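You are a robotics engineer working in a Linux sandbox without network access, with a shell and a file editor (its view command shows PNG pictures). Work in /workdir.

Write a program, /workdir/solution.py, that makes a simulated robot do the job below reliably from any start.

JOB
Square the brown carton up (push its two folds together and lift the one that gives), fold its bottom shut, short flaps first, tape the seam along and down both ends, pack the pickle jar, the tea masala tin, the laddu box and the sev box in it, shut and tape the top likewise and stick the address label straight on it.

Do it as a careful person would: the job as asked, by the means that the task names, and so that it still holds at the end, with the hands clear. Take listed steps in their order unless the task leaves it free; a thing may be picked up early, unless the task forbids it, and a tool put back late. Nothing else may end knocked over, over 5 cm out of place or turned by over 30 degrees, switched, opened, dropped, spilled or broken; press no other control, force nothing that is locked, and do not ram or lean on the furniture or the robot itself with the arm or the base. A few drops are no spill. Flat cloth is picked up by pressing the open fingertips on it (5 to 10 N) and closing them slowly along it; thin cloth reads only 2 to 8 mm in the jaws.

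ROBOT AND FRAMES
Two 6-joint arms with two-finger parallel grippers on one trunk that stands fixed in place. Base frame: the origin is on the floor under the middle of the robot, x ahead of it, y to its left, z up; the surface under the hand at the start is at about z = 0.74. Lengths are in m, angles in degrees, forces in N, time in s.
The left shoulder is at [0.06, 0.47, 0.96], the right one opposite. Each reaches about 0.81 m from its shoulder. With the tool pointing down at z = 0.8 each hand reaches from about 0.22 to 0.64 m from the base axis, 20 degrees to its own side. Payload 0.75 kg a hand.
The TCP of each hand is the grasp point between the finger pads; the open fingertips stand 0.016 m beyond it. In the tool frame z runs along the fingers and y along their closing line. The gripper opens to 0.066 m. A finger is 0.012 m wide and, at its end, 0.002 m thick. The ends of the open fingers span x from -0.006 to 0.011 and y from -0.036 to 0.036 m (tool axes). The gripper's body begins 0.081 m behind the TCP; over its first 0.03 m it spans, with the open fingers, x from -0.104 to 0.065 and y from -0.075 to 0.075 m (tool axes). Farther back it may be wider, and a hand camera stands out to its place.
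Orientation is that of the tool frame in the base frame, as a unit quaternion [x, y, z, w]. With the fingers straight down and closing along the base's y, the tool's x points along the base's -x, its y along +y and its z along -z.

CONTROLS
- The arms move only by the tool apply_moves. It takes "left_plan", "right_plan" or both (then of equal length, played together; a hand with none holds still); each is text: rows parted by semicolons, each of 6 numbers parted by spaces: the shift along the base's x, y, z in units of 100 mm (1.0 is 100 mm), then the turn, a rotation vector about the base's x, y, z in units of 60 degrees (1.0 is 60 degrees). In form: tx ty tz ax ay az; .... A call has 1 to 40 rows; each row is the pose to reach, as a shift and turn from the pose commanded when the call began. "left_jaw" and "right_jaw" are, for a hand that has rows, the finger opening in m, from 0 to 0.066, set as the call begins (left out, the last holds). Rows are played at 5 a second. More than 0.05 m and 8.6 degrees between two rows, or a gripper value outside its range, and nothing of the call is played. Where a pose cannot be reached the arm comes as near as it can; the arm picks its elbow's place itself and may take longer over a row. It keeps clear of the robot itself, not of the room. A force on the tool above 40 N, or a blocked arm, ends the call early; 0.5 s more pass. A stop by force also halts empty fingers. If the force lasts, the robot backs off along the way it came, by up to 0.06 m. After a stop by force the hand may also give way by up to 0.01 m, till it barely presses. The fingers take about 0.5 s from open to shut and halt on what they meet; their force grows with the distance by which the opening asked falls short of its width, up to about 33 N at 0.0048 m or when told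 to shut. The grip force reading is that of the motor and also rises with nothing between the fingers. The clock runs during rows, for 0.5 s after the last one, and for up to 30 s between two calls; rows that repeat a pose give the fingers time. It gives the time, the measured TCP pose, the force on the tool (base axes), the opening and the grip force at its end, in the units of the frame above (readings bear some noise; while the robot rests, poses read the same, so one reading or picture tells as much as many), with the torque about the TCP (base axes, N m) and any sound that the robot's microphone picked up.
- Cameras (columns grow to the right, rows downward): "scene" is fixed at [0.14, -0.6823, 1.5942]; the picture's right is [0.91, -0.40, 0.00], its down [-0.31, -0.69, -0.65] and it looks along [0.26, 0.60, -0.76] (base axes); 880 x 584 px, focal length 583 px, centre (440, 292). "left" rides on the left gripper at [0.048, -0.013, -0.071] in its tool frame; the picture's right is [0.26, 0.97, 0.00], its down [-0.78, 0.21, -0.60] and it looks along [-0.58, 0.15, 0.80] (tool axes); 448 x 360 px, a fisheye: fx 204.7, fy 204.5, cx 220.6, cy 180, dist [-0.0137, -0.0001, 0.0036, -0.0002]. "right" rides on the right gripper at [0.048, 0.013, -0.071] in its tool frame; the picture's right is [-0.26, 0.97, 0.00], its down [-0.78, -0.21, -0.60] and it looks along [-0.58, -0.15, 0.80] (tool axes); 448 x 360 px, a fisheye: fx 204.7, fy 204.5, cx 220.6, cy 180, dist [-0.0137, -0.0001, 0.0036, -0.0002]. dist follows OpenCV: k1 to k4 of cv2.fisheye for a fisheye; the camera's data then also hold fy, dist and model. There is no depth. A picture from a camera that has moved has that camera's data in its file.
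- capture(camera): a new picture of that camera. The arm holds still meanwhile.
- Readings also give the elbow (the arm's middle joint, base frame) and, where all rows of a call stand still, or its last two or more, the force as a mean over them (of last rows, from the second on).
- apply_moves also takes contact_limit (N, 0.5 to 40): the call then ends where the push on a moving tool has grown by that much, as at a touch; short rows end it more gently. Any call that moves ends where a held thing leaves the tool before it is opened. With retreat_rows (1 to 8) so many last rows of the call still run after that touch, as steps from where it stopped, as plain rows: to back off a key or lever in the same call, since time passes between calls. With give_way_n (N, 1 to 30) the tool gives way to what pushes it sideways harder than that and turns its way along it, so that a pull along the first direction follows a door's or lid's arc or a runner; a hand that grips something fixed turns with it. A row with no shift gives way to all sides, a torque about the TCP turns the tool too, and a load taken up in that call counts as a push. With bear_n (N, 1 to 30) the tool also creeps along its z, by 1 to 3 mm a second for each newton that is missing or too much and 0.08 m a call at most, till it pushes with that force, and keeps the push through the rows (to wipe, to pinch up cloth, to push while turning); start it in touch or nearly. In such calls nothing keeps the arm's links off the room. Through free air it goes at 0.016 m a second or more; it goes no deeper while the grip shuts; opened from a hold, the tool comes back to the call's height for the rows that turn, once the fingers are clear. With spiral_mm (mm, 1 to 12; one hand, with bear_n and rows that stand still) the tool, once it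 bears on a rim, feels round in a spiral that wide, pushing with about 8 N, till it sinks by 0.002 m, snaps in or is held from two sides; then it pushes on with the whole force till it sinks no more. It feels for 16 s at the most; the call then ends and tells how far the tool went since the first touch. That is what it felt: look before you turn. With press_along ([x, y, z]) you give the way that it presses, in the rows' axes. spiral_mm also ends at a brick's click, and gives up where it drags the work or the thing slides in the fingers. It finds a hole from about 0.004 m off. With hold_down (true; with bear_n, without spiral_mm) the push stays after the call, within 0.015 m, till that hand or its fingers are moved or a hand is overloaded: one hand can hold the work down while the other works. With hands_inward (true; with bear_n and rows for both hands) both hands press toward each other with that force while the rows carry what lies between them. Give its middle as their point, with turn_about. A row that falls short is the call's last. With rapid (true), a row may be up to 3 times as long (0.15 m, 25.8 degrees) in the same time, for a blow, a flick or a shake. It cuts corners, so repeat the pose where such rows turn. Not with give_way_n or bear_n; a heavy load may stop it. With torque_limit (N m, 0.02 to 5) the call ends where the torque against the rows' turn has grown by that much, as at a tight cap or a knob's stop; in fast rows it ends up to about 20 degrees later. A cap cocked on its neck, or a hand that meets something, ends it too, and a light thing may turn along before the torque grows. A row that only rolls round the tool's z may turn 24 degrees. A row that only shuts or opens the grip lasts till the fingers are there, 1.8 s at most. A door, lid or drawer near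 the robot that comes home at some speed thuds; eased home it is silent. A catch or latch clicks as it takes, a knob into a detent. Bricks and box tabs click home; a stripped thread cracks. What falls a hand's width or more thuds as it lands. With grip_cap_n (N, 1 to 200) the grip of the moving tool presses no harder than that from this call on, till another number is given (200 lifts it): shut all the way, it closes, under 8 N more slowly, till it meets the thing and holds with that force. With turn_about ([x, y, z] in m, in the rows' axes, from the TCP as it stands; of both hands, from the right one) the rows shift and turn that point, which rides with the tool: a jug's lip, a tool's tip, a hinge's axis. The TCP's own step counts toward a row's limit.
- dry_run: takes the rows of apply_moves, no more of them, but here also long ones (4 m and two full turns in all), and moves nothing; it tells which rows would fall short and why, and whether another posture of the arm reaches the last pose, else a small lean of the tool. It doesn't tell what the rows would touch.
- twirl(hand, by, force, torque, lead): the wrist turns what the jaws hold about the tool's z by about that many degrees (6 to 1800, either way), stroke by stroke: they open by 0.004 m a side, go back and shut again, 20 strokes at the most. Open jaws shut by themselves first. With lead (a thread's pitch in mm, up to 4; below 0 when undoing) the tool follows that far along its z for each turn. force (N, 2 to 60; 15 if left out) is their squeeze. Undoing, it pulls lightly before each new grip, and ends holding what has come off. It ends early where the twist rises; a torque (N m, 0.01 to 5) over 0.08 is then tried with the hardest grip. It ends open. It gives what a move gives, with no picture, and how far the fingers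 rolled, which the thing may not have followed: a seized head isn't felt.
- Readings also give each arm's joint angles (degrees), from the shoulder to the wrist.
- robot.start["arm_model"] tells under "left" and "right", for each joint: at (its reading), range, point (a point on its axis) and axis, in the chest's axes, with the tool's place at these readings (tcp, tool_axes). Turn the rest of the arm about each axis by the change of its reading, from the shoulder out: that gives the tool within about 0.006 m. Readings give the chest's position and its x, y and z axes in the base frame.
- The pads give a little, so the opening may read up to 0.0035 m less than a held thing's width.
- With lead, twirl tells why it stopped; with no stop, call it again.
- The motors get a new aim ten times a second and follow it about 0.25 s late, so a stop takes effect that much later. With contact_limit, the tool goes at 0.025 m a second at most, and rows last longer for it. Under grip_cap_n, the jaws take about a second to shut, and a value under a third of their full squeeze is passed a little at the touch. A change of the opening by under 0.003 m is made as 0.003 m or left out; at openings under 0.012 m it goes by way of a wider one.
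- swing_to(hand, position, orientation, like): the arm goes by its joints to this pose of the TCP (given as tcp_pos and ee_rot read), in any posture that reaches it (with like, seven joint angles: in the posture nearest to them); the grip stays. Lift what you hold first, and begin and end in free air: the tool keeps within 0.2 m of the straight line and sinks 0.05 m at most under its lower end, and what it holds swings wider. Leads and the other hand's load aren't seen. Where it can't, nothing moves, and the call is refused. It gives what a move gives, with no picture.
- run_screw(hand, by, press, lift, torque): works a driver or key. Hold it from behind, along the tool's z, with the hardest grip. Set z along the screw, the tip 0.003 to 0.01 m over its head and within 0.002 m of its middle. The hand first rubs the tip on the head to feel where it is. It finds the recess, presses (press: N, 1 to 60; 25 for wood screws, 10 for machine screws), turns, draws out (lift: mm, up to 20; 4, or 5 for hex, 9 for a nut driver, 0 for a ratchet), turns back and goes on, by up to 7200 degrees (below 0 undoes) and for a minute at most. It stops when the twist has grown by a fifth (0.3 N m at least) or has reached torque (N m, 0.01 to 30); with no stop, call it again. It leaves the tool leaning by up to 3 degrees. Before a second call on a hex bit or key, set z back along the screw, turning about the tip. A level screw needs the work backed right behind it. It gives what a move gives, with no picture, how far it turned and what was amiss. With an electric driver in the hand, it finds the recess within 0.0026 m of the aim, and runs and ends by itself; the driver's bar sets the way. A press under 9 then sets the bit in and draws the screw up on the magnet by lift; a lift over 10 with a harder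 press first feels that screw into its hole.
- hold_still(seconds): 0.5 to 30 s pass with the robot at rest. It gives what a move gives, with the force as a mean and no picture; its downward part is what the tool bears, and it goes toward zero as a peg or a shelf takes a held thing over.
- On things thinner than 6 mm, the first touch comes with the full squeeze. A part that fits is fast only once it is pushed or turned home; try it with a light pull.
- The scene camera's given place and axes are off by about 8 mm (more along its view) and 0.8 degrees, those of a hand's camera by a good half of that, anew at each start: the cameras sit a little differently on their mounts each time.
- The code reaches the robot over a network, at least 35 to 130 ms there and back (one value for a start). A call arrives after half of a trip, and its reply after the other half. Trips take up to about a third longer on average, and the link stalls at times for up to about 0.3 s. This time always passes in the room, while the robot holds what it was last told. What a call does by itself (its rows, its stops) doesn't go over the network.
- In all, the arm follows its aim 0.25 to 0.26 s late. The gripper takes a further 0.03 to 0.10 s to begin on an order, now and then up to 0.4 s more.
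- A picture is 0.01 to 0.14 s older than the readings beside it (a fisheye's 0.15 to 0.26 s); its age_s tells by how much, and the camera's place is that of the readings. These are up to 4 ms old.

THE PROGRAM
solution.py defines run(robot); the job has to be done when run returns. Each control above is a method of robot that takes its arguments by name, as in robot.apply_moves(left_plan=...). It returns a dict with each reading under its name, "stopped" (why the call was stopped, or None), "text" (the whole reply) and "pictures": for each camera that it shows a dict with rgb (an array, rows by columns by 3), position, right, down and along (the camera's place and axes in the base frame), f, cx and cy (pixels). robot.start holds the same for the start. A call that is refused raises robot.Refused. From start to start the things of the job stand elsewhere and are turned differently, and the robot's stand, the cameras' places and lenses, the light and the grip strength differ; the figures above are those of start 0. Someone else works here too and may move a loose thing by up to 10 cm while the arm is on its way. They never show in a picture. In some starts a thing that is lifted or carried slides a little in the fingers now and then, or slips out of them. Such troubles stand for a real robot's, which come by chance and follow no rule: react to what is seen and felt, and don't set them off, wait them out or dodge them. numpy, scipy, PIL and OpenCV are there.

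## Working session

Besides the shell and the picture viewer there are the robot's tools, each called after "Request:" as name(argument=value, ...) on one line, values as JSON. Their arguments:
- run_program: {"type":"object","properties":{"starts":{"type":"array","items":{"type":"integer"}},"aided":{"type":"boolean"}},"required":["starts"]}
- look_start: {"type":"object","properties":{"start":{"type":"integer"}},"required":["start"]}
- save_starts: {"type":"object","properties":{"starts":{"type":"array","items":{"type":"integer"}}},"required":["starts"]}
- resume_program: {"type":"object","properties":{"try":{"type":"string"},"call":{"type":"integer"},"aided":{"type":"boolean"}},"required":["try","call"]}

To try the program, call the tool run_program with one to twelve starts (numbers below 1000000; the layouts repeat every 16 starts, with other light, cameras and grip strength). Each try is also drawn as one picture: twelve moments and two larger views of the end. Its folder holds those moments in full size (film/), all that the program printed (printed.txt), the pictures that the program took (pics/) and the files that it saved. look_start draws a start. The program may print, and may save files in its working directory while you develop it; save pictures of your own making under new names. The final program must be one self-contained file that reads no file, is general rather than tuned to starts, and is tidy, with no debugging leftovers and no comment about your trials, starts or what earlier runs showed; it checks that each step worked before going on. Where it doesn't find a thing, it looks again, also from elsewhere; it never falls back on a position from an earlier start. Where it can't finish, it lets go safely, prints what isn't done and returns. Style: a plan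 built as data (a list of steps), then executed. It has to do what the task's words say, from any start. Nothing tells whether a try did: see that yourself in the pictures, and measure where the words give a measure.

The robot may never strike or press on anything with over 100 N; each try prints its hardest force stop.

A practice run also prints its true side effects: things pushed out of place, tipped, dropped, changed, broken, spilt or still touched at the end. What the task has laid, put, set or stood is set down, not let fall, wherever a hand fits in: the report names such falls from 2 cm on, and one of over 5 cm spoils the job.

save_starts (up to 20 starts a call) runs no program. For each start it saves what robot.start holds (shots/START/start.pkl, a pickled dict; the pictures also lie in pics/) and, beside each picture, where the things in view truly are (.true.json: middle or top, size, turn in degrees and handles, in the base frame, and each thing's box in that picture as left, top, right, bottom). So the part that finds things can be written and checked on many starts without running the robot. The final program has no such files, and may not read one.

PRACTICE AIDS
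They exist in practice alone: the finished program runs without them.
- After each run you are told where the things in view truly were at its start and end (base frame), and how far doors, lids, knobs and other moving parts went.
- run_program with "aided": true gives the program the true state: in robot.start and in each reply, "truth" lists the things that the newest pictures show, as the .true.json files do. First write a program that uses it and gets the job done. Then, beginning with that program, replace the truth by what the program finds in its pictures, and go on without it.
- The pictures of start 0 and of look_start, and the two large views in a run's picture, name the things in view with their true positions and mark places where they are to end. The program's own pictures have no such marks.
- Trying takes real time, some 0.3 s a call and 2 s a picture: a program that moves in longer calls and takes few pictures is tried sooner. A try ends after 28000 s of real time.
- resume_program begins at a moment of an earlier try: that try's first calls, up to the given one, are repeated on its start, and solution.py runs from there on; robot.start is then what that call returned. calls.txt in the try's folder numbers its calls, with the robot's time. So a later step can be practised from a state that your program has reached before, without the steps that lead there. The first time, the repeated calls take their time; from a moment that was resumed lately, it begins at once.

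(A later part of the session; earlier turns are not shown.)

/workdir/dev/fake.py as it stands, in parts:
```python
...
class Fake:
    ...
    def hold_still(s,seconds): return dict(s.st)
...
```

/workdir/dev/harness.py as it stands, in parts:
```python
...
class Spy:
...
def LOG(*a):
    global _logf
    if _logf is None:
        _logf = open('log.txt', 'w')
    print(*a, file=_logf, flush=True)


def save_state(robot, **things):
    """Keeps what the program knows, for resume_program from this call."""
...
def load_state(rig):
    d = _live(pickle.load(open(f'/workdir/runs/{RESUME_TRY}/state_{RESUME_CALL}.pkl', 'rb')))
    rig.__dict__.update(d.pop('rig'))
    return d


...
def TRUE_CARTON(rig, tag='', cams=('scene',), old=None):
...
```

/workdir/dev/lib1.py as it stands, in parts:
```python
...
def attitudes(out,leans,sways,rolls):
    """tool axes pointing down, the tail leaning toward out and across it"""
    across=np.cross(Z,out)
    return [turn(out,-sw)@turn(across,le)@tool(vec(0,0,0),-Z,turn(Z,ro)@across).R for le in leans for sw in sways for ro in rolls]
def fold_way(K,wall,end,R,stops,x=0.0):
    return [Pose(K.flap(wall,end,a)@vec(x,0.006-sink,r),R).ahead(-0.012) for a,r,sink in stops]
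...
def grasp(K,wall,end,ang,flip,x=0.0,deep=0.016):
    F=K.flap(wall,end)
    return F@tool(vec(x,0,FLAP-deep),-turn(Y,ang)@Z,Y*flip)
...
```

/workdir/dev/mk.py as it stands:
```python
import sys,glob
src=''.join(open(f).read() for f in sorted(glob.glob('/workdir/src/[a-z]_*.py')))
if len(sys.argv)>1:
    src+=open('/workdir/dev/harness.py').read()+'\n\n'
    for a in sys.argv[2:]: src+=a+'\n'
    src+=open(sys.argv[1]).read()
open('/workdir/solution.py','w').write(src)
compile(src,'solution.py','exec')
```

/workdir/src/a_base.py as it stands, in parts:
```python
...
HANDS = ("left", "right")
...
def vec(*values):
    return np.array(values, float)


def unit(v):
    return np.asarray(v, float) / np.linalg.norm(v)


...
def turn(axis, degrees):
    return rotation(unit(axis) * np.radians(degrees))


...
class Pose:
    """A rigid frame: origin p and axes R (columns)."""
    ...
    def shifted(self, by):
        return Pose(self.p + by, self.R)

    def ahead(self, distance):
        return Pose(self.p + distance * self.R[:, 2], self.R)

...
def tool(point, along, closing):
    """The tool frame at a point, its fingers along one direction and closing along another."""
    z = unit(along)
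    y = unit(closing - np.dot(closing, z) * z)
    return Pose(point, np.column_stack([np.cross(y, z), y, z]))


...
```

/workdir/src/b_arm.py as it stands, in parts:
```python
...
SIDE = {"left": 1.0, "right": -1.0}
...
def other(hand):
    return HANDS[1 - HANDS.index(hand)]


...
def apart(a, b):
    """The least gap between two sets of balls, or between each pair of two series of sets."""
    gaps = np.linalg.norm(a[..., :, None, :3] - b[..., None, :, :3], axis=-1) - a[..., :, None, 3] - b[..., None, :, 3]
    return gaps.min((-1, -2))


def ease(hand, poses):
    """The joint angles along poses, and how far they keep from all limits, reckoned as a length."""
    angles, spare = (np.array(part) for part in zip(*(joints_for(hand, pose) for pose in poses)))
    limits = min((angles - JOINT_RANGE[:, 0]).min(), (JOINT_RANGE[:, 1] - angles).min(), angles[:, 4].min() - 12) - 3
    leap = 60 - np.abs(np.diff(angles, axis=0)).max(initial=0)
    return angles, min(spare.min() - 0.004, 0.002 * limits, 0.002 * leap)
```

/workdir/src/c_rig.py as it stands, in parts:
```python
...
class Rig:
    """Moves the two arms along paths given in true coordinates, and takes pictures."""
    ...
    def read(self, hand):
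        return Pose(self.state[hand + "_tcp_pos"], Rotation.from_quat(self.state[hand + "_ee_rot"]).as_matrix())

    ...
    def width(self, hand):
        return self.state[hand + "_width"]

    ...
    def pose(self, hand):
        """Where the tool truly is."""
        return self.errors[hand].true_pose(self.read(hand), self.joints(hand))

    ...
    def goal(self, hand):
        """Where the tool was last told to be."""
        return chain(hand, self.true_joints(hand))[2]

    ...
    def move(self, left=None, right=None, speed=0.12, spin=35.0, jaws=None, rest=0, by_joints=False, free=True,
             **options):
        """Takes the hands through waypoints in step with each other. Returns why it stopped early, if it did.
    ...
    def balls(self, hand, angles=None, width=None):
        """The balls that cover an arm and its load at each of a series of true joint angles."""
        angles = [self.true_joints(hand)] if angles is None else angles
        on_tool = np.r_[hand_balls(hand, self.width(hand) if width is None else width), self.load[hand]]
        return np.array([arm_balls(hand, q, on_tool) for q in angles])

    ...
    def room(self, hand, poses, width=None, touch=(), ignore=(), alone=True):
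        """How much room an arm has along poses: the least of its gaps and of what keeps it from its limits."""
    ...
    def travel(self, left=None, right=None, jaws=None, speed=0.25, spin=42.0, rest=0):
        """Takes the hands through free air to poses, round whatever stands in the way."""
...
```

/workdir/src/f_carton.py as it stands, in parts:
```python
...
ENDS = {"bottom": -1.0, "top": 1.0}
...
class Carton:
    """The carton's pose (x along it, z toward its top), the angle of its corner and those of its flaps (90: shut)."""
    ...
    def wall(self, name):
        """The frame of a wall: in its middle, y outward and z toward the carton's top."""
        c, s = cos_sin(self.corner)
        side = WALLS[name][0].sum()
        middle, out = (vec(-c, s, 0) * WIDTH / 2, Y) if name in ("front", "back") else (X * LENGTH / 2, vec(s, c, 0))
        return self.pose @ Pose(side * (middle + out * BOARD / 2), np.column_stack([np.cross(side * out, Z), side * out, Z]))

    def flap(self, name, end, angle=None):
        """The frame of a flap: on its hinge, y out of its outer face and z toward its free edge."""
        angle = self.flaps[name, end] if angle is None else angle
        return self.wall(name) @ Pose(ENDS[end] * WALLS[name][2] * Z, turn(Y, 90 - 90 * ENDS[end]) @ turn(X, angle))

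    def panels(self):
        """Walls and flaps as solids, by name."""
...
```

View /workdir/tmp/a.png

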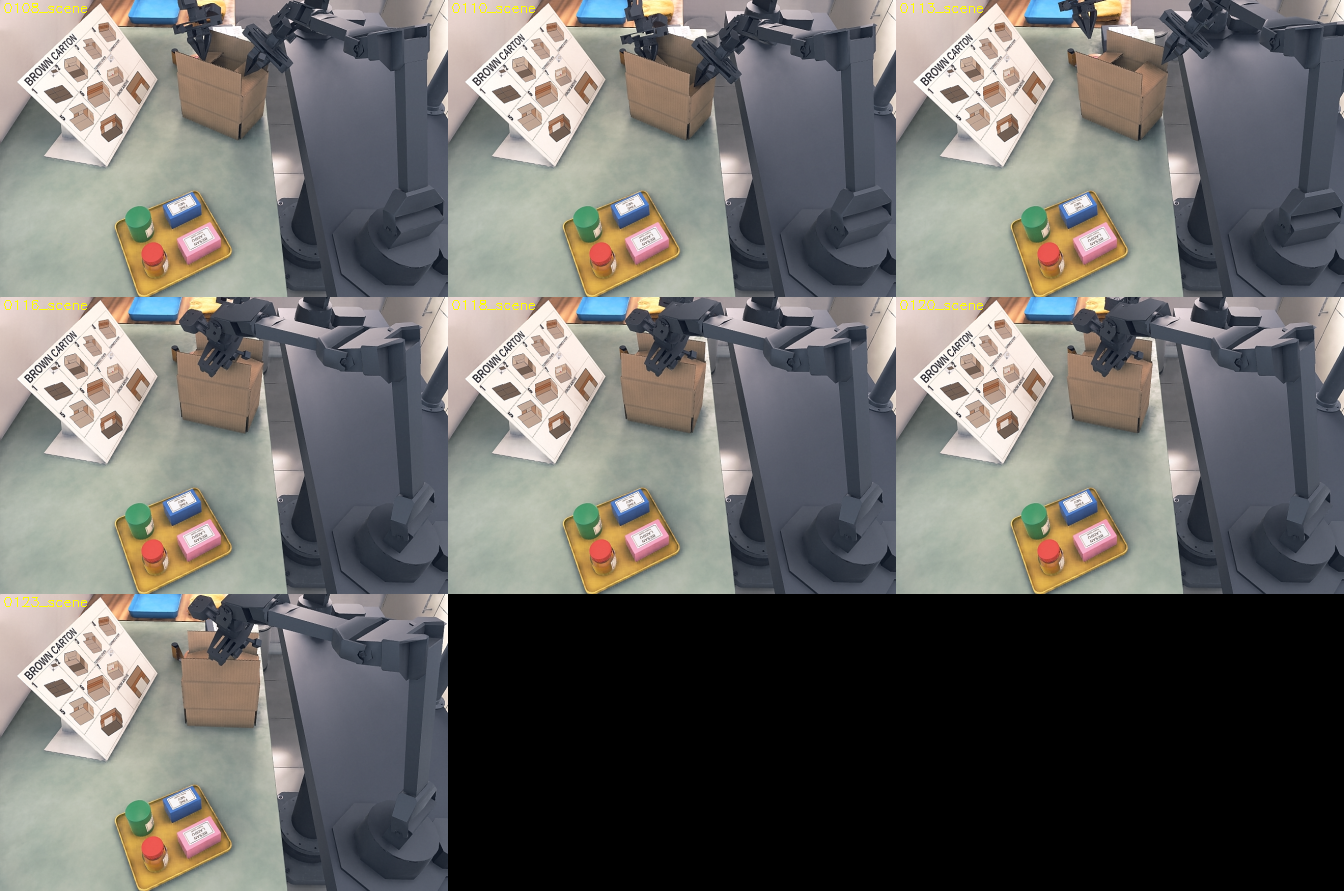

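```bash
cd /workdir
python3 - <<'E'
import json
for t in json.load(open('/workdir/shots/1/pics/000_scene.true.json'))['things']:
    if 'flap' in t['name'] or 'label' in t['name'] or 'gun' in t['name'] or 'wall' in t['name']: print(t)
E
cat > dev/e_17.py <<'E'
exec(open('/workdir/dev/lib1.py').read())
def bent(K,end,**a): return Carton(K.pose,K.corner,{**K.flaps,**{(w,end):v for w,v in a.items()}})
def top_frame(K,end):
    """on the long flaps' hinge level, x along the seam toward the robot's right, z up"""
    x=K.pose.R[:,0]*np.sign(-K.pose.R[1,0]); x=unit(x*vec(1,1,0))
    return Pose(K.pose@(ENDS[end]*0.048*Z),np.column_stack([x,np.cross(Z,x),Z]))
def wedge(F,hand,tilt,sway,flip,y):
    s=-SIDE[hand]; R=turn(X,sway)@turn(Y,s*tilt)
    tip=vec(-s*0.049,y,-0.007)
    return F@tool(tip+R@vec(s*0.034,0,0.016),R@-Z,R@X*flip)
def run(robot):
    robot=Spy(robot); rig=Rig(robot); S=load_state(rig); K=S['K']; end='bottom'; F=top_frame(K,end)
    best=[]
    for holder in HANDS:
        for A in ('front','back'):
            pin=other(holder); K2=bent(K,end,**{A:38})
            rig.solids['carton']=[s for n,s in K.panels().items() if n not in (('left',end),('right',end))]+[K2.panels()[A,end]]
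            o1=list(itertools.product((24,28,32),range(-30,31,10),(1,-1),(-0.02,-0.01,0,0.01,0.02)))
            w1=[[wedge(F,holder,*o).shifted(Z*z) for z in (0.09,0.05,0)] for o in o1]
            r1=sorted([(min(rig.room(holder,w,0.066),0.02),i) for i,w in enumerate(w1)],reverse=True)[:20]
            rig.solids['carton']=[s for n,s in bent(K,end,left=90,right=90).panels().items() if n!=(A,end)]
            o2=list(itertools.product(range(-60,61,15),(1,-1),(-0.08,-0.06,-0.04,0.04,0.06,0.08)))
            w2=[[grasp(K,A,end,*o).ahead(-0.04)]+[grasp(bent(K,end,**{A:a}),A,end,*o) for a in (0,19,38)] for o in o2]
            r2=sorted([(min(rig.room(pin,w[:2],0.03),rig.room(pin,w[1:],0.004),0.02),i) for i,w in enumerate(w2)],reverse=True)[:60]
            b1={i:rig.balls(holder,ease(holder,w1[i])[0],0.066) for _,i in r1}; b2={i:rig.balls(pin,ease(pin,w2[i][1:])[0],0.004) for _,i in r2}
            c=max((min(s1,s2,apart(b1[i][:,None],b2[j][None]).min()-0.015)+0.1*(s1+s2),i,j) for s1,i in r1 for s2,j in r2)
            LOG(holder,A,round(c[0],4),o1[c[1]],o2[c[2]],round(r1[0][0],4),round(r2[0][0],4))
            best.append((c[0],holder,A,w1[c[1]],o2[c[2]],w2[c[2]]))
    _,holder,A,w1,o2,w2=max(best,key=lambda b:b[0]); pin=other(holder)
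    rig.solids['carton']=list(K.panels().values())
    rig.travel(**{holder:w1[0],pin:w2[0]},jaws={holder:0.066,pin:0.03},rest=1)
    rig.move(**{pin:w2[1]},speed=0.05,rest=1); rig.move(jaws={pin:0},rest=4,free=False); LOG(rig.width(pin))
    rig.move(**{holder:w1[1:]},speed=0.06,rest=1,free=False); TRUE_CARTON(rig,'wedge',old=K)
    rig.move(**{pin:[grasp(bent(K,end,**{A:a}),A,end,*o2) for a in (10,20,30,38)]},spin=20,rest=1,free=False); TRUE_CARTON(rig,'38',old=K)
    rig.move(**{holder:w1[1::-1]},speed=0.08,rest=1); K2=TRUE_CARTON(rig,'out',old=bent(K,end,**{A:38,'left':88,'right':88}))
    save_state(robot,rig=rig,K=K2,A=A,pin=pin,o2=o2)
E
python3 dev/mk.py dev/e_17.py 'RESUME_CALL=113' "RESUME_TRY='038_start1'"; time python3 dev/fake.py; cut -c1-150 tmp/fake/log.txt | grep -v mv
```

```text
{'name': 'address label', 'centre': [0.382, -0.46, 0.815], 'size': [0.076, 0.114, 0.0], 'yaw': -82.0, 'tilt': 0, 'foot_top_z': [0.814, 0.816], 'box': [418, 52, 453, 73]}
{'name': 'brown carton back bottom flap', 'centre': [0.34, -0.088, 0.751], 'handles': [[0.312, -0.121, 0.751]], 'moves': 'turns', 'axis': [-0.02, -1.0, 0.0], 'pivot': [0.376, -0.089, 0.751], 'now': 0.0, 'shut_open': [90.0, 0.0], 'box': [448, 171, 493, 251]}
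{'name': 'brown carton front bottom flap', 'centre': [0.343, 0.052, 0.742], 'handles': [[0.316, 0.087, 0.742]], 'moves': 'turns', 'axis': [0.02, 1.0, 0.0], 'pivot': [0.378, 0.051, 0.742], 'now': 0.0, 'shut_open': [90.0, 0.0], 'box': [445, 249, 495, 322]}
{'name': 'brown carton back wall', 'centre': [0.424, -0.09, 0.751], 'moves': 'turns', 'axis': [-1.0, 0.02, 0.0], 'pivot': [0.422, -0.194, 0.749], 'now': 178.0, 'shut_open': [90.0, 0.0], 'box': [385, 167, 451, 250]}
{'name': 'brown carton left bottom flap', 'centre': [0.347, 0.087, 0.748], 'handles': [[0.32, 0.065, 0.749]], 'moves': 'turns', 'axis': [-0.02, -1.0, 0.03], 'pivot': [0.383, 0.086, 0.748], 'now': 0.0, 'shut_open': [90.0, 0.0], 'box': [442, 250, 492, 320]}
{'name': 'brown carton left wall', 'centre': [0.427, 0.085, 0.748], 'moves': 'turns', 'axis': [-1.0, 0.02, 0.0], 'pivot': [0.426, 0.015, 0.749], 'now': 2.0, 'shut_open': [90.0, 0.0], 'box': [380, 247, 446, 320]}
{'name': 'brown carton back top flap', 'centre': [0.508, -0.091, 0.751], 'handles': [[0.535, -0.092, 0.751]], 'moves': 'turns', 'axis': [0.02, 1.0, 0.0], 'pivot': [0.472, -0.09, 0.751], 'now': 0.0, 'shut_open': [90.0, 0.0], 'box': [342, 167, 397, 247]}
{'name': 'brown carton front top flap', 'centre': [0.51, 0.049, 0.742], 'handles': [[0.538, 0.048, 0.742]], 'moves': 'turns', 'axis': [-0.02, -1.0, 0.0], 'pivot': [0.475, 0.049, 0.742], 'now': 0.0, 'shut_open': [90.0, 0.0], 'box': [329, 246, 385, 317]}
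{'name': 'brown carton left top flap', 'centre': [0.507, 0.084, 0.748], 'handles': [[0.534, 0.083, 0.748]], 'moves': 'turns', 'axis': [0.02, 1.0, -0.03], 'pivot': [0.471, 0.085, 0.748], 'now': 0.0, 'shut_open': [90.0, 0.0], 'box': [331, 247, 389, 316]}
fake ok, sim s 13
left front -0.0036 (24, -20, -1, 0.01) (60, 1, 0.08) 0.008 0.0141
left back -0.1315 (24, 10, -1, 0.01) (-60, -1, 0.08) -0.0004 -0.1195
right front 0.0008 (24, 0, -1, 0.01) (60, 1, 0.08) -0.0011 0.02
right back 0.0059 (24, 10, 1, -0.02) (-60, -1, -0.06) 0.0035 0.02
0.0
  K wedge [118] [ 0.386 -0.045  0.859] x -29.9 0.3 zup 179.6 th 87.3 bottom:-1,-1,76,73 top:1,0?,0,0
  K 38 [120] [ 0.386 -0.045  0.859] x -29.9 0.3 zup 179.6 th 87.3 bottom:-1,-1,76,73 top:1,0?,0,0
  K out [122] [ 0.386 -0.045  0.859] x -29.9 0.3 zup 179.6 th 87.3 bottom:-1,38,88,88 top:1,0?,0,0
== state saved at call 122  t 216.39999999999998
real	0m5.193s
user	0m4.601s
sys	0m0.689s
```

Request:
resume_program(try="038_start1", call=113, aided=true)

```text
start 1: the program ran to its end; ended at 222 s after 9 calls; force stops 0; side effects: parcel back bottom is still touched; picture: runs/039_start1/film.png
truly, at the start (base frame, m): brown carton middle [0.427, 0.05, 0.742], turned -91.0 degrees; pickle jar middle [0.53, 0.464, 0.78], turned -54.0 degrees; brown carton inside top [0.384, 0.051, 0.813], turned -91.0 degrees; tea masala tin middle [0.576, 0.379, 0.779], turned -68.0 degrees; laddu box middle [0.44, 0.415, 0.764], turned -59.0 degrees; sev box middle [0.486, 0.33, 0.766], turned -59.0 degrees; address label middle [0.382, -0.46, 0.815], turned -82.0 degrees; brown carton back bottom flap middle [0.34, -0.088, 0.751], turned to 0.0 degrees (shut 90.0, open 0.0); brown carton front bottom flap middle [0.343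, 0.052, 0.742], turned to 0.0 degrees (shut 90.0, open 0.0); brown carton back wall middle [0.424, -0.09, 0.751], turned to 178.0 degrees (shut 90.0, open 0.0); brown carton left bottom flap middle [0.347, 0.087, 0.748], turned to 0.0 degrees (shut 90.0, open 0.0); brown carton left wall middle [0.427, 0.085, 0.748], turned to 2.0 degrees (shut 90.0, open 0.0); brown carton back top flap middle [0.508, -0.091, 0.751], turned to 0.0 degrees (shut 90.0, open 0.0); brown carton front top flap middle [0.51, 0.049, 0.742], turned to 0.0 degrees (shut 90.0, open 0.0); brown carton left top flap middle [0.507, 0.084, 0.748], turned to 0.0 degrees (shut 90.0, open 0.0); yellow tray middle [0.505, 0.395, 0.746], turned -62.0 degrees
truly, at the end (base frame, m): brown carton middle [0.345, -0.112, 0.859], turned -30.0 degrees; pickle jar middle [0.53, 0.464, 0.78], turned -54.0 degrees; brown carton inside top [0.38, -0.051, 0.902], turned -30.0 degrees; tea masala tin middle [0.576, 0.379, 0.779], turned -68.0 degrees; laddu box middle [0.44, 0.415, 0.764], turned -59.0 degrees; sev box middle [0.486, 0.33, 0.766], turned -59.0 degrees; address label middle [0.382, -0.46, 0.815], turned -82.0 degrees; brown carton back bottom flap middle [0.407, -0.008, 0.939], turned to 34.6 degrees (shut 90.0, open 0.0); brown carton left bottom flap middle [0.319, -0.015, 0.908], turned to 84.3 degrees (shut 90.0, open 0.0); brown carton front bottom flap middle [0.344, -0.113, 0.943], turned to 0.9 degrees (shut 90.0, open 0.0); brown carton back wall middle [0.418, 0.011, 0.862], turned to 90.5 degrees (shut 90.0, open 0.0); brown carton left wall middle [0.289, 0.004, 0.86], turned to 89.5 degrees (shut 90.0, open 0.0); brown carton right bottom flap middle [0.442, -0.087, 0.907], turned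 to 85.5 degrees (shut 90.0, open 0.0); brown carton right wall middle [0.474, -0.105, 0.86], turned to 89.5 degrees (shut 90.0, open 0.0); brown carton left top flap middle [0.29, 0.005, 0.78], turned to -0.0 degrees (shut 90.0, open 0.0); brown carton back top flap middle [0.419, 0.012, 0.778], turned to 1.2 degrees (shut 90.0, open 0.0)
truly, parts that move: brown carton back bottom flap turns from 90 (shut) to 0 (open) degrees: 0 at the start, -2.7 to 34.8 on the way, 34.6 at the end; brown carton front bottom flap turns from 90 (shut) to 0 (open) degrees: 0 at the start, -2.5 to 0.9 on the way, 0.9 at the end; brown carton back wall turns from 90 (shut) to 0 (open) degrees: 178 at the start, 90.2 to 178 on the way, 90.5 at the end; brown carton left bottom flap turns from 90 (shut) to 0 (open) degrees: 0 at the start, 0 to 127.2 on the way, 84.3 at the end; brown carton left wall turns from 90 (shut) to 0 (open) degrees: 2 at the start, 2 to 89.8 on the way, 89.5 at the end; brown carton back top flap turns from 90 (shut) to 0 (open) degrees: 0 at the start, 0 to 1.3 on the way, 1.2 at the end; brown carton front top flap turns from 90 (shut) to 0 (open) degrees: 0 at the start, 0 to 1.8 on the way, 1.7 at the end; brown carton left top flap turns from 90 (shut) to 0 (open) degrees: 0 at the start, 0 to 0 on the way, -0 at the end
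```

```bash
cd /workdir; cat $(ls -d runs/*|tail -1)/log.txt | cut -c1-150;  cd dev; python3 show.py -k scene -c 3 -s 1.0 -crop 250,0,700,330
```

```text
left front -0.0036 (24, -20, -1, 0.01) (60, 1, 0.08) 0.008 0.0141
left back -0.1315 (24, 10, -1, 0.01) (-60, -1, 0.08) -0.0004 -0.1195
right front 0.0008 (24, 0, -1, 0.01) (60, 1, 0.08) -0.0011 0.02
right back 0.0059 (24, 10, 1, -0.02) (-60, -1, -0.06) 0.0035 0.02
   mv 114 ('l', [3, 3, -1, 0, 2, 0], [1, -1, 2]) ('r', [0, 2, -2, 0, 0, 0], [4, 5, 1])
   mv 115 ('l', [2, 0, 0, 0, 0, 0], [-2, 3, 2])
   mv 116 ('l', [1, 0, 1, 0, 0, 0], [-2, 3, 1])
0.0026
   mv 117 ('r', [-1, -1, 10, 1, -1, -1], [2, 1, 18])
  K wedge [118] [ 0.385 -0.047  0.859] x -30.4 0.0 zup 179.6 th 88.3 bottom:-2,0,88,95 top:0,1,0,0?
   mv 119 ('l', [2, 1, 2, -1, 0, 0], [2, 5, 2])
  K 38 [120] [ 0.383 -0.048  0.86 ] x -30.3 -0.0 zup 179.3 th 89.4 bottom:0,35,88,96 top:2,1,0?,0?
   mv 121 ('r', [1, -1, 2, 0, 0, 0], [-1, 0, -2])
  K out [122] [ 0.382 -0.05   0.86 ] x -30.5 0.0 zup 178.8 th 89.5 bottom:1,35,84,86 top:1?,1,0,0?
== state saved at call 122  t 221.8
/workdir/runs/039_start1 3
```

View /workdir/tmp/a.png

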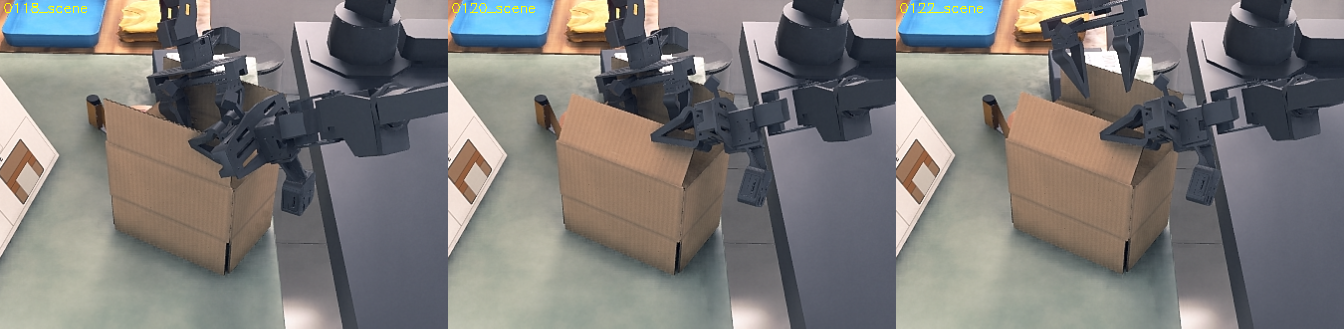

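```bash
cd /workdir; python3 - <<'E'
s=open('dev/e_17.py').read()
head=s.split('def run')[0].split('\n',1)[1]
open('dev/lib1.py','a').write(head+'''
def push_options(rig,K,hand,wall,end,stops,xs,leans=(5,15,25,35),width=0.0,alone=False,ignore=()):
    F=top_frame(K,end); sg=np.sign(K.flap(wall,end).R[:,0]@F.R[:,0])
    rig.solids['carton']=[s for n,s in K.panels().items() if n!=(wall,end) and n not in ignore]
    opts=list(itertools.product(attitudes(K.wall(wall).R[:,1],leans,(-30,-15,0,15,30),range(0,360,45)),xs))
    ways=[fold_way(K,wall,end,R,stops,sg*x) for R,x in opts]
    sc=[min(rig.room(hand,w,width,touch=['carton'],alone=alone),0.02)-0.002*np.abs(ease(hand,w)[0][:,[3,5]]).max()/90-0.1*abs(o[1]-xs[0]) for w,o in zip(ways,opts)]
    i=int(np.argmax(sc)); LOG('push',hand,wall,round(sc[i],4),i,opts[i][1]); rig.solids['carton']=list(K.panels().values())
    return ways[i]
''')
E
cat > dev/e_18.py <<'E'
exec(open('/workdir/dev/lib1.py').read())
def run(robot):
    robot=Spy(robot); rig=Rig(robot); S=load_state(rig); K=S['K']; end='bottom'; F=top_frame(K,end); o2=S['o2']
    stops=[(-20,0.055,0),(0,0.055,0),(20,0.055,0),(40,0.055,0),(65,0.05,0),(90,0.04,0.002),(90,0.04,0.011)]
    W=push_options(rig,K,'right','front',end,stops,(-0.02,0,0.02,0.04))
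    rig.travel(right=W[0],jaws={'right':0})
    for k in (2,4,6):
        rig.move(right=W[k-1:k+1],speed=0.06,free=False,rest=1); K=TRUE_CARTON(rig,str(stops[k]),old=bent(K,end,front=stops[k][0]))
    g=rig.goal('left')
    rig.move(left=[grasp(bent(K,end,back=15),'back',end,*o2)],jaws={'left':0.03},rest=1)
    rig.move(left=rig.goal('left').ahead(-0.05)); K=TRUE_CARTON(rig,'released',old=bent(K,end,back=0))
    V=push_options(rig,K,'left','back',end,stops,(0,-0.02,-0.04,-0.06))
    rig.travel(left=V[0],jaws={'left':0})
    for k in (2,4,6):
        rig.move(left=V[k-1:k+1],speed=0.06,free=False,rest=1); K=TRUE_CARTON(rig,str(stops[k]),old=bent(K,end,back=stops[k][0]))
    rig.state=robot.hold_still(seconds=6)
    rig.move(left=V[5:2:-1]+[V[2].ahead(-0.03)],right=W[5:2:-1]+[W[2].ahead(-0.03)],speed=0.08,rest=1)
    K=TRUE_CARTON(rig,'rest',old=bent(K,end,back=42,front=42))
    save_state(robot,rig=rig,K=K)
E
python3 dev/mk.py dev/e_18.py 'RESUME_CALL=122' "RESUME_TRY='039_start1'"; time python3 dev/fake.py; cut -c1-150 tmp/fake/log.txt | grep -v mv
```

```text
fake ok, sim s 29
push right front 0.0195 272 -0.02
  K (20, 0.055, 0) [125] [ 0.382 -0.05   0.86 ] x -30.4 0.1 zup 178.7 th 89.5 bottom:20,35,84,86 top:1,1,0,0?
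  K (65, 0.05, 0) [127] [ 0.382 -0.05   0.86 ] x -30.4 0.1 zup 178.7 th 89.5 bottom:65,35,84,86 top:1,1,0,0?
  K (90, 0.04, 0.011) [129] [ 0.382 -0.05   0.86 ] x -30.4 0.1 zup 178.7 th 89.5 bottom:90,35,84,86 top:1,1,0,0?
  K released [132] [ 0.382 -0.05   0.86 ] x -30.4 0.1 zup 178.7 th 89.5 bottom:90,0,84,86 top:1,1,0,0?
push left back 0.013 610 -0.04
  K (20, 0.055, 0) [136] [ 0.382 -0.05   0.86 ] x -30.4 0.1 zup 178.7 th 89.5 bottom:90,20,84,86 top:1,1,0,0?
  K (65, 0.05, 0) [138] [ 0.382 -0.05   0.86 ] x -30.4 0.1 zup 178.7 th 89.5 bottom:90,65,84,86 top:1,1,0,0?
  K (90, 0.04, 0.011) [140] [ 0.382 -0.05   0.86 ] x -30.4 0.1 zup 178.7 th 89.5 bottom:90,90,84,86 top:1,1,0,0?
  K rest [143] [ 0.382 -0.05   0.86 ] x -30.4 0.1 zup 178.7 th 89.5 bottom:42,42,84,86 top:1,1,0,0?
== state saved at call 143  t 250.8
real	0m4.154s
user	0m4.118s
sys	0m0.155s
```

Request:
resume_program(try="039_start1", call=122, aided=true)

```text
start 1: the program crashed; ended at 242 s after 11 calls; force stops 0; side effects: parcel front bottom is still touched; picture: runs/040_start1/film.png
truly, at the start (base frame, m): brown carton middle [0.427, 0.05, 0.742], turned -91.0 degrees; pickle jar middle [0.53, 0.464, 0.78], turned -54.0 degrees; brown carton inside top [0.384, 0.051, 0.813], turned -91.0 degrees; tea masala tin middle [0.576, 0.379, 0.779], turned -68.0 degrees; laddu box middle [0.44, 0.415, 0.764], turned -59.0 degrees; sev box middle [0.486, 0.33, 0.766], turned -59.0 degrees; address label middle [0.382, -0.46, 0.815], turned -82.0 degrees; brown carton back bottom flap middle [0.34, -0.088, 0.751], turned to 0.0 degrees (shut 90.0, open 0.0); brown carton front bottom flap middle [0.343, 0.052, 0.742], turned to 0.0 degrees (shut 90.0, open 0.0); brown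 carton back wall middle [0.424, -0.09, 0.751], turned to 178.0 degrees (shut 90.0, open 0.0); brown carton left bottom flap middle [0.347, 0.087, 0.748], turned to 0.0 degrees (shut 90.0, open 0.0); brown carton left wall middle [0.427, 0.085, 0.748], turned to 2.0 degrees (shut 90.0, open 0.0); brown carton back top flap middle [0.508, -0.091, 0.751], turned to 0.0 degrees (shut 90.0, open 0.0); brown carton front top flap middle [0.51, 0.049, 0.742], turned to 0.0 degrees (shut 90.0, open 0.0); brown carton left top flap middle [0.507, 0.084, 0.748], turned to 0.0 degrees (shut 90.0, open 0.0); yellow tray middle [0.505, 0.395, 0.746], turned -62.0 degrees
truly, at the end (base frame, m): brown carton middle [0.351, -0.111, 0.859], turned -29.0 degrees; pickle jar middle [0.53, 0.464, 0.78], turned -54.0 degrees; brown carton inside top [0.386, -0.048, 0.901], turned -29.0 degrees; tea masala tin middle [0.576, 0.379, 0.779], turned -68.0 degrees; laddu box middle [0.44, 0.415, 0.764], turned -59.0 degrees; sev box middle [0.486, 0.33, 0.766], turned -59.0 degrees; address label middle [0.382, -0.46, 0.815], turned -82.0 degrees; brown carton front bottom flap middle [0.368, -0.08, 0.907], turned to 90.2 degrees (shut 90.0, open 0.0); brown carton left bottom flap middle [0.324, -0.013, 0.903], turned to 89.9 degrees (shut 90.0, open 0.0); brown carton right bottom flap middle [0.447, -0.083, 0.903], turned to 89.9 degrees (shut 90.0, open 0.0); brown carton back bottom flap middle [0.416, 0.008, 0.942], turned to 14.1 degrees (shut 90.0, open 0.0); brown carton left wall middle [0.292, 0.005, 0.859], turned to 90.4 degrees (shut 90.0, open 0.0); brown carton back wall middle [0.42, 0.015, 0.859], turned to 89.6 degrees (shut 90.0, open 0.0); brown carton right wall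 middle [0.479, -0.1, 0.859], turned to 90.4 degrees (shut 90.0, open 0.0); brown carton front top flap middle [0.352, -0.109, 0.775], turned to 3.1 degrees (shut 90.0, open 0.0); brown carton left top flap middle [0.292, 0.005, 0.779], turned to -0.0 degrees (shut 90.0, open 0.0)
truly, parts that move: brown carton back bottom flap turns from 90 (shut) to 0 (open) degrees: 0 at the start, -1.4 to 37.3 on the way, 14.1 at the end; brown carton front bottom flap turns from 90 (shut) to 0 (open) degrees: 0 at the start, -1.9 to 90.3 on the way, 90.2 at the end; brown carton back wall turns from 90 (shut) to 0 (open) degrees: 178 at the start, 89.6 to 178 on the way, 89.6 at the end; brown carton left bottom flap turns from 90 (shut) to 0 (open) degrees: 0 at the start, 0 to 90 on the way, 89.9 at the end; brown carton left wall turns from 90 (shut) to 0 (open) degrees: 2 at the start, 2 to 90.4 on the way, 90.4 at the end; brown carton back top flap turns from 90 (shut) to 0 (open) degrees: 0 at the start, 0 to 1.9 on the way, 1.9 at the end; brown carton front top flap turns from 90 (shut) to 0 (open) degrees: 0 at the start, 0 to 3.1 on the way, 3.1 at the end; brown carton left top flap turns from 90 (shut) to 0 (open) degrees: 0 at the start, 0 to 0 on the way, -0 at the end
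Traceback (most recent call last):
  File "solution.py", line 946, in run
    rig.travel(left=V[0],jaws={'left':0})
    ~~~~~~~~~~^^^^^^^^^^^^^^^^^^^^^^^^^^^
  File "solution.py", line 377, in travel
    raise Failure("an arm was stopped on its way: " + stopped)
<run_path>.Failure: an arm was stopped on its way: stopped in row 6 (left hand): the held thing left the tool; the commanded pose is now the measured one
```

```bash
cd /workdir; cat $(ls -d runs/*|tail -1)/log.txt | cut -c1-150;  cd dev; python3 show.py -k scene -c 4 -s 0.8 -crop 250,0,700,330
```

```text
push right front 0.0195 272 -0.02
   mv 123 ('r', [-5, -1, 0, -2, 1, 1], [0, 0, 1])
   mv 124 ('r', [2, -2, -3, 0, 0, 0], [-6, -7, 0])
  K (20, 0.055, 0) [125] [ 0.384 -0.048  0.86 ] x -29.9 -0.4 zup 179.6 th 89.4 bottom:10,36,84,86 top:1?,1,0,0?
   mv 126 ('r', [2, 1, 3, 0, 0, 0], [-6, -7, 5])
  K (65, 0.05, 0) [127] [ 0.389 -0.044  0.859] x -29.2 0.1 zup 179.8 th 89.3 bottom:56,37,88,87 top:1?,1,0,0?
   mv 128 ('r', [4, 5, 13, 2, -1, 0], [0, -2, 22])
  K (90, 0.04, 0.011) [129] [ 0.385 -0.049  0.859] x -29.2 0.1 zup 179.9 th 90.4 bottom:90,37,90,90 top:1?,1,0,0?
   mv 130 ('l', [-2, -1, -2, 0, 0, 0], [2, -5, -2])
   mv 131 ('l', [0, 1, 3, 0, 0, 0], [1, -5, -1])
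  K released [132] [ 0.385 -0.048  0.859] x -29.2 -0.0 zup 179.9 th 90.4 bottom:90,19,90,90 top:1?,2,0,0?
push left back 0.0145 610 -0.04
  [133] stopped: stopped in row 6 (left hand): the held thing left the tool; the commanded pose is now the measured one
/workdir/runs/040_start1 4
```

View /workdir/tmp/a.png

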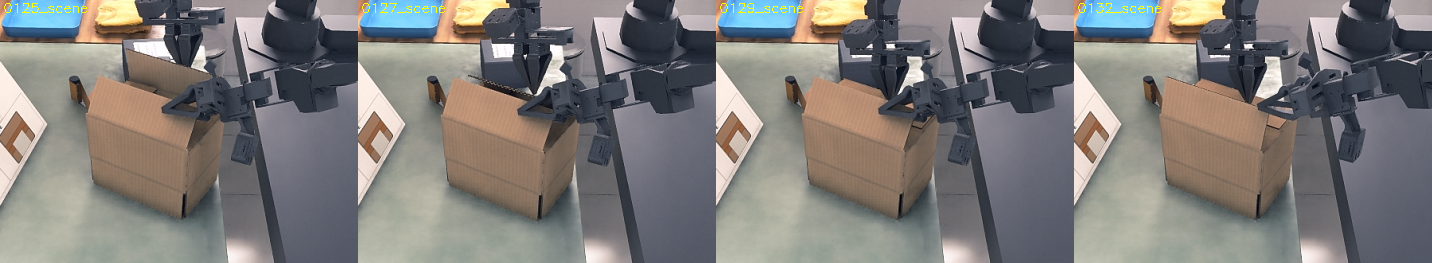

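```bash
cd /workdir; sed -i "s/rig.move(left=rig.goal('left').ahead(-0.05)); K=/rig.move(left=rig.goal('left').ahead(-0.085)); K=/; s/(90,0.04,0.011)/(90,0.04,0.005)/" dev/e_18.py; python3 dev/mk.py dev/e_18.py 'RESUME_CALL=122' "RESUME_TRY='039_start1'"; python3 dev/fake.py; cut -c1-150 tmp/fake/log.txt | grep push
```

```text
fake ok, sim s 27
push right front 0.0195 272 -0.02
push left back 0.013 479 -0.06
```

Request:
resume_program(try="039_start1", call=122, aided=true)

```text
start 1: the program ran to its end; ended at 263 s after 21 calls; force stops 0; side effects: none; picture: runs/041_start1/film.png
truly, at the start (base frame, m): brown carton middle [0.427, 0.05, 0.742], turned -91.0 degrees; pickle jar middle [0.53, 0.464, 0.78], turned -54.0 degrees; brown carton inside top [0.384, 0.051, 0.813], turned -91.0 degrees; tea masala tin middle [0.576, 0.379, 0.779], turned -68.0 degrees; laddu box middle [0.44, 0.415, 0.764], turned -59.0 degrees; sev box middle [0.486, 0.33, 0.766], turned -59.0 degrees; address label middle [0.382, -0.46, 0.815], turned -82.0 degrees; brown carton back bottom flap middle [0.34, -0.088, 0.751], turned to 0.0 degrees (shut 90.0, open 0.0); brown carton front bottom flap middle [0.343, 0.052, 0.742], turned to 0.0 degrees (shut 90.0, open 0.0); brown carton back wall middle [0.424, -0.09, 0.751], turned to 178.0 degrees (shut 90.0, open 0.0); brown carton left bottom flap middle [0.347, 0.087, 0.748], turned to 0.0 degrees (shut 90.0, open 0.0); brown carton left wall middle [0.427, 0.085, 0.748], turned to 2.0 degrees (shut 90.0, open 0.0); brown carton back top flap middle [0.508, -0.091, 0.751], turned to 0.0 degrees (shut 90.0, open 0.0); brown carton front top flap middle [0.51, 0.049, 0.742], turned to 0.0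 degrees (shut 90.0, open 0.0); brown carton left top flap middle [0.507, 0.084, 0.748], turned to 0.0 degrees (shut 90.0, open 0.0); yellow tray middle [0.505, 0.395, 0.746], turned -62.0 degrees
truly, at the end (base frame, m): brown carton middle [0.35, -0.114, 0.859], turned -29.0 degrees; pickle jar middle [0.53, 0.464, 0.78], turned -54.0 degrees; brown carton inside top [0.384, -0.051, 0.901], turned -29.0 degrees; tea masala tin middle [0.576, 0.379, 0.779], turned -68.0 degrees; laddu box middle [0.44, 0.415, 0.764], turned -59.0 degrees; sev box middle [0.486, 0.33, 0.766], turned -59.0 degrees; address label middle [0.382, -0.46, 0.815], turned -82.0 degrees; brown carton front bottom flap middle [0.363, -0.089, 0.929], turned to 52.7 degrees (shut 90.0, open 0.0); brown carton back bottom flap middle [0.405, -0.012, 0.93], turned to 50.2 degrees (shut 90.0, open 0.0); brown carton left bottom flap middle [0.322, -0.016, 0.905], turned to 86.9 degrees (shut 90.0, open 0.0); brown carton back wall middle [0.418, 0.012, 0.859], turned to 89.9 degrees (shut 90.0, open 0.0); brown carton right bottom flap middle [0.446, -0.085, 0.905], turned to 87.1 degrees (shut 90.0, open 0.0); brown carton left wall middle [0.29, 0.001, 0.859], turned to 90.1 degrees (shut 90.0, open 0.0); brown carton right wall middle [0.478, -0.102, 0.859], turned to 90.1 degrees (shut 90.0, open 0.0); brown carton back top flap middle [0.418, 0.012, 0.775], turned to 0.6 degrees (shut 90.0, open 0.0); brown carton front top flap middle [0.35, -0.113, 0.775], turned to 1.9 degrees (shut 90.0, open 0.0)
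truly, parts that move: brown carton back bottom flap turns from 90 (shut) to 0 (open) degrees: 0 at the start, 0 to 88.1 on the way, 50.2 at the end; brown carton front bottom flap turns from 90 (shut) to 0 (open) degrees: 0 at the start, 0 to 90.3 on the way, 52.7 at the end; brown carton back wall turns from 90 (shut) to 0 (open) degrees: 178 at the start, 89.4 to 178 on the way, 89.9 at the end; brown carton left bottom flap turns from 90 (shut) to 0 (open) degrees: 0 at the start, 0 to 90 on the way, 86.9 at the end; brown carton left wall turns from 90 (shut) to 0 (open) degrees: 2 at the start, 2 to 90.6 on the way, 90.1 at the end; brown carton back top flap turns from 90 (shut) to 0 (open) degrees: 0 at the start, 0 to 1.2 on the way, 0.6 at the end; brown carton front top flap turns from 90 (shut) to 0 (open) degrees: 0 at the start, -0.5 to 5.4 on the way, 1.9 at the end; brown carton left top flap turns from 90 (shut) to 0 (open) degrees: 0 at the start, 0 to 0 on the way, -0 at the end
```

```bash
cd /workdir; cat $(ls -d runs/*|tail -1)/log.txt | cut -c1-150 | tail -18;  cd dev; python3 show.py -k scene -a 131 -c 4 -s 0.8 -crop 250,0,700,330
```

```text
   mv 126 ('r', [2, 1, 3, 0, 0, 0], [-5, -7, 5])
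  K (65, 0.05, 0) [127] [ 0.389 -0.044  0.859] x -29.3 0.1 zup 179.7 th 89.4 bottom:56,37,88,87 top:0,1?,0,0?
   mv 128 ('r', [4, 3, 8, 1, -1, 0], [2, 1, 11])
  K (90, 0.04, 0.005) [129] [ 0.384 -0.05   0.859] x -29.3 0.1 zup 179.9 th 90.6 bottom:90,36,90,90 top:5,1?,0,0?
   mv 130 ('l', [-2, -1, -1, 0, 0, -1], [2, -4, -2])
   mv 131 ('l', [1, 1, 2, 0, 0, 0], [1, -4, 0])
  K released [132] [ 0.384 -0.05   0.859] x -29.4 0.1 zup 179.9 th 90.6 bottom:90,19,90,90 top:5,1?,0,0?
push left back 0.0145 610 -0.04
   mv 134 ('l', [-1, 0, -1, 1, 2, -1], [1, 0, 1])
   mv 135 ('l', [4, 1, 1, 0, 0, 0], [-2, 5, 1])
  K (20, 0.055, 0) [136] [ 0.384 -0.05   0.859] x -29.3 0.1 zup 179.9 th 90.6 bottom:90,26,90,90 top:5,1?,0,0?
   mv 137 ('l', [6, 2, 5, 0, 0, 1], [3, 4, 6])
  K (65, 0.05, 0) [138] [ 0.384 -0.05   0.859] x -29.4 0.0 zup 179.9 th 90.2 bottom:90,59,90,90 top:5,1?,0,0?
   mv 139 ('l', [3, -1, 9, -1, -1, 1], [1, -4, 7])
  K (90, 0.04, 0.005) [140] [ 0.384 -0.05   0.859] x -29.4 0.0 zup 180.0 th 90.2 bottom:90,85,90,90 top:5,1,0?,0?
   mv 142 ('l', [1, -1, -2, 0, 0, 0], [3, -3, -1]) ('r', [4, -1, -1, 0, 0, 0], [2, 2, 0])
  K rest [143] [ 0.384 -0.051  0.859] x -28.6 0.0 zup 180.0 th 90.1 bottom:53,50,87,87 top:2,1,0?,0?
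== state saved at call 143  t 263.1
/workdir/runs/041_start1 5
```

View /workdir/tmp/a.png

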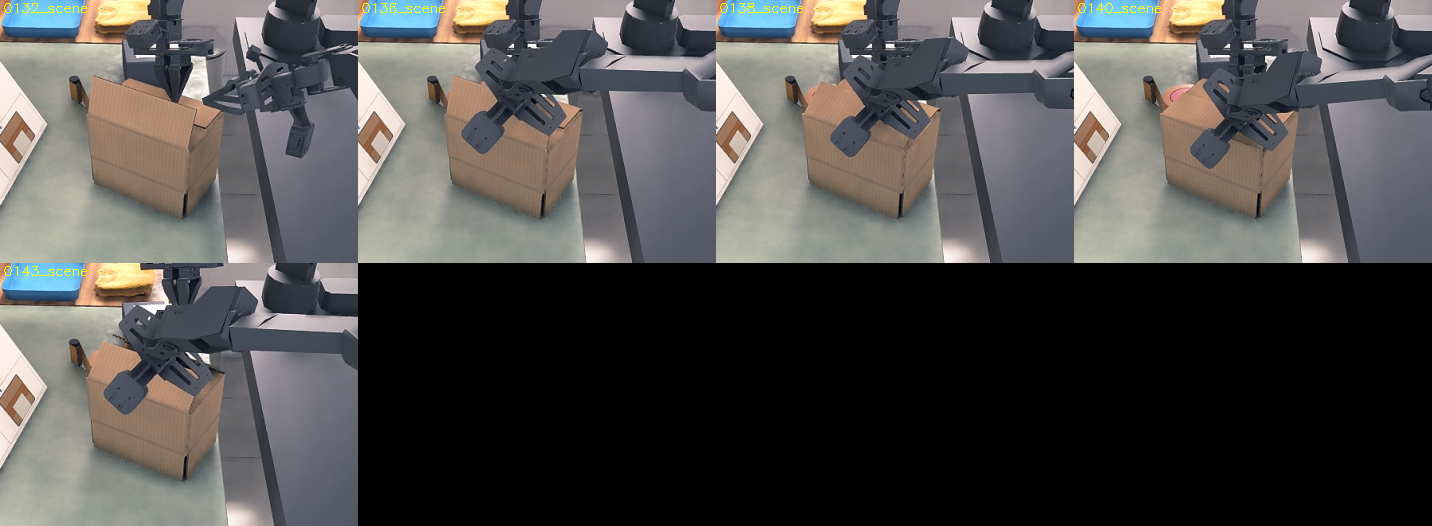

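```bash
cd /workdir
ls runs/0{0,1}*/v | head -150 | tr '\n' ' '; cd dev; python3 show.py -r 019 -k right -c 3 -s 1.2 -b 48
```

```text
runs/006_start8/v: 0002_right.pkl 0004_right.pkl 0006_right.pkl 0008_right.pkl 0010_right.pkl 0012_right.pkl 0014_right.pkl 0016_right.pkl 0019_left.pkl 0021_left.pkl 0023_left.pkl 0025_left.pkl 0027_left.pkl 0029_left.pkl 0031_left.pkl 0034_right.pkl 0036_right.pkl 0038_right.pkl 0040_right.pkl 0042_right.pkl 0044_right.pkl 0046_right.pkl 0052_scene.pkl 0055_scene.pkl 0057_scene.pkl  runs/007_start8/v: 0035_left.pkl 0037_left.pkl 0039_left.pkl 0046_scene.pkl 0047_left.pkl 0048_right.pkl 0050_scene.pkl 0051_right.pkl 0053_scene.pkl 0054_right.pkl 0056_scene.pkl 0057_right.pkl 0059_scene.pkl 0060_right.pkl 0062_scene.pkl 0063_right.pkl 0065_scene.pkl 0066_right.pkl 0068_scene.pkl  runs/008_start8/v: 0037_scene.pkl 0038_left.pkl 0039_right.pkl 0041_scene.pkl 0042_right.pkl 0044_scene.pkl 0045_right.pkl 0047_scene.pkl 0048_right.pkl 0050_scene.pkl 0051_right.pkl 0053_scene.pkl 0054_right.pkl 0056_scene.pkl 0057_right.pkl 0059_scene.pkl 0060_right.pkl 0062_scene.pkl  runs/009_start8/v: 0040_right.pkl 0042_right.pkl 0044_right.pkl 0046_right.pkl 0047_scene.pkl 0055_right.pkl 0057_right.pkl 0059_right.pkl 0061_right.pkl 0062_scene.pkl 0070_right.pkl 0072_right.pkl 0074_right.pkl 0076_right.pkl 0077_scene.pkl 0085_right.pkl 0087_right.pkl 0089_right.pkl 0090_scene.pkl  runs/010_start8/v: 0040_right.pkl 0042_right.pkl 0044_right.pkl 0046_right.pkl 0048_right.pkl 0050_right.pkl 0052_right.pkl 0053_scene.pkl  runs/011_start8/v: 0042_right.pkl 0044_right.pkl 0045_scene.pkl  runs/012_start8/v: 0037_right.pkl 0038_scene.pkl  runs/013_start1/v: 0002_right.pkl 0004_right.pkl 0006_right.pkl 0008_right.pkl 0010_right.pkl 0012_right.pkl 0014_right.pkl 0016_right.pkl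 0019_left.pkl 0021_left.pkl 0023_left.pkl 0025_left.pkl 0027_left.pkl 0029_left.pkl 0031_left.pkl 0039_right.pkl 0047_right.pkl 0048_scene.pkl  runs/014_start1/v: 0048_right.pkl 0049_scene.pkl  runs/015_start1/v: 0048_right.pkl 0049_scene.pkl 0051_right.pkl 0052_scene.pkl 0054_right.pkl 0055_scene.pkl 0057_right.pkl 0058_scene.pkl 0060_right.pkl 0061_scene.pkl 0063_right.pkl 0064_scene.pkl 0066_right.pkl 0067_scene.pkl 0069_scene.pkl 0070_right.pkl 0072_right.pkl /workdir/runs/019_start1 3
```

View /workdir/tmp/a.png

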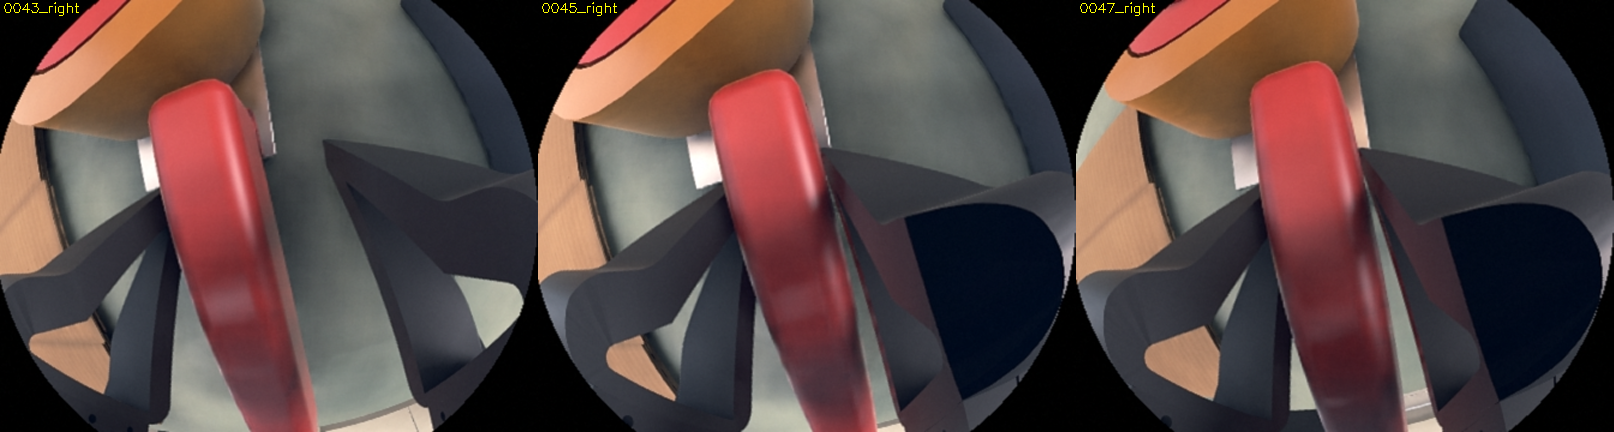

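```bash
cd /workdir/dev; ls ../runs; ls ../runs/00[1-5]*/pics | head -60 | tr '\n' ' '; python3 show.py -r 006 -k right -c 4 -s 0.9 -a 34 -b 46
```

```text
002_start0
004_start3
004_start8
005_start8
006_start8
007_start8
008_start8
009_start8
010_start8
011_start8
012_start8
013_start1
014_start1
015_start1
016_start1
017_start1
018_start1
019_start1
020_start1
021_start1
022_start1
023_start1
024_start1
025_start1
026_start1
027_start1
028_start1
029_start1
030_start1
031_start1
032_start1
033_start1
034_start1
035_start1
036_start1
037_start1
038_start1
039_start1
040_start1
041_start1
../runs/002_start0/pics: 000_left.json 000_left.png 000_right.json 000_right.png 000_scene.json 000_scene.png 002_right.json 002_right.png 007_right.json 007_right.png 008_scene.json 008_scene.png  ../runs/004_start3/pics: 000_left.json 000_left.png 000_right.json 000_right.png 000_scene.json 000_scene.png 003_left.json 003_left.png 006_left.json 006_left.png 008_left.json 008_left.png 010_left.json 010_left.png 013_left.json 013_left.png 015_left.json 015_left.png 017_left.json 017_left.png 020_left.json 020_left.png 022_left.json 022_left.png 024_left.json 024_left.png 027_left.json 027_left.png 029_left.json 029_left.png 031_left.json 031_left.png 034_left.json 034_left.png 036_left.json 036_left.png 039_left.json 039_left.png 041_left.json 041_left.png 043_left.json 043_left.png 046_left.json 046_left.png 048_left.json /workdir/runs/006_start8 7
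```

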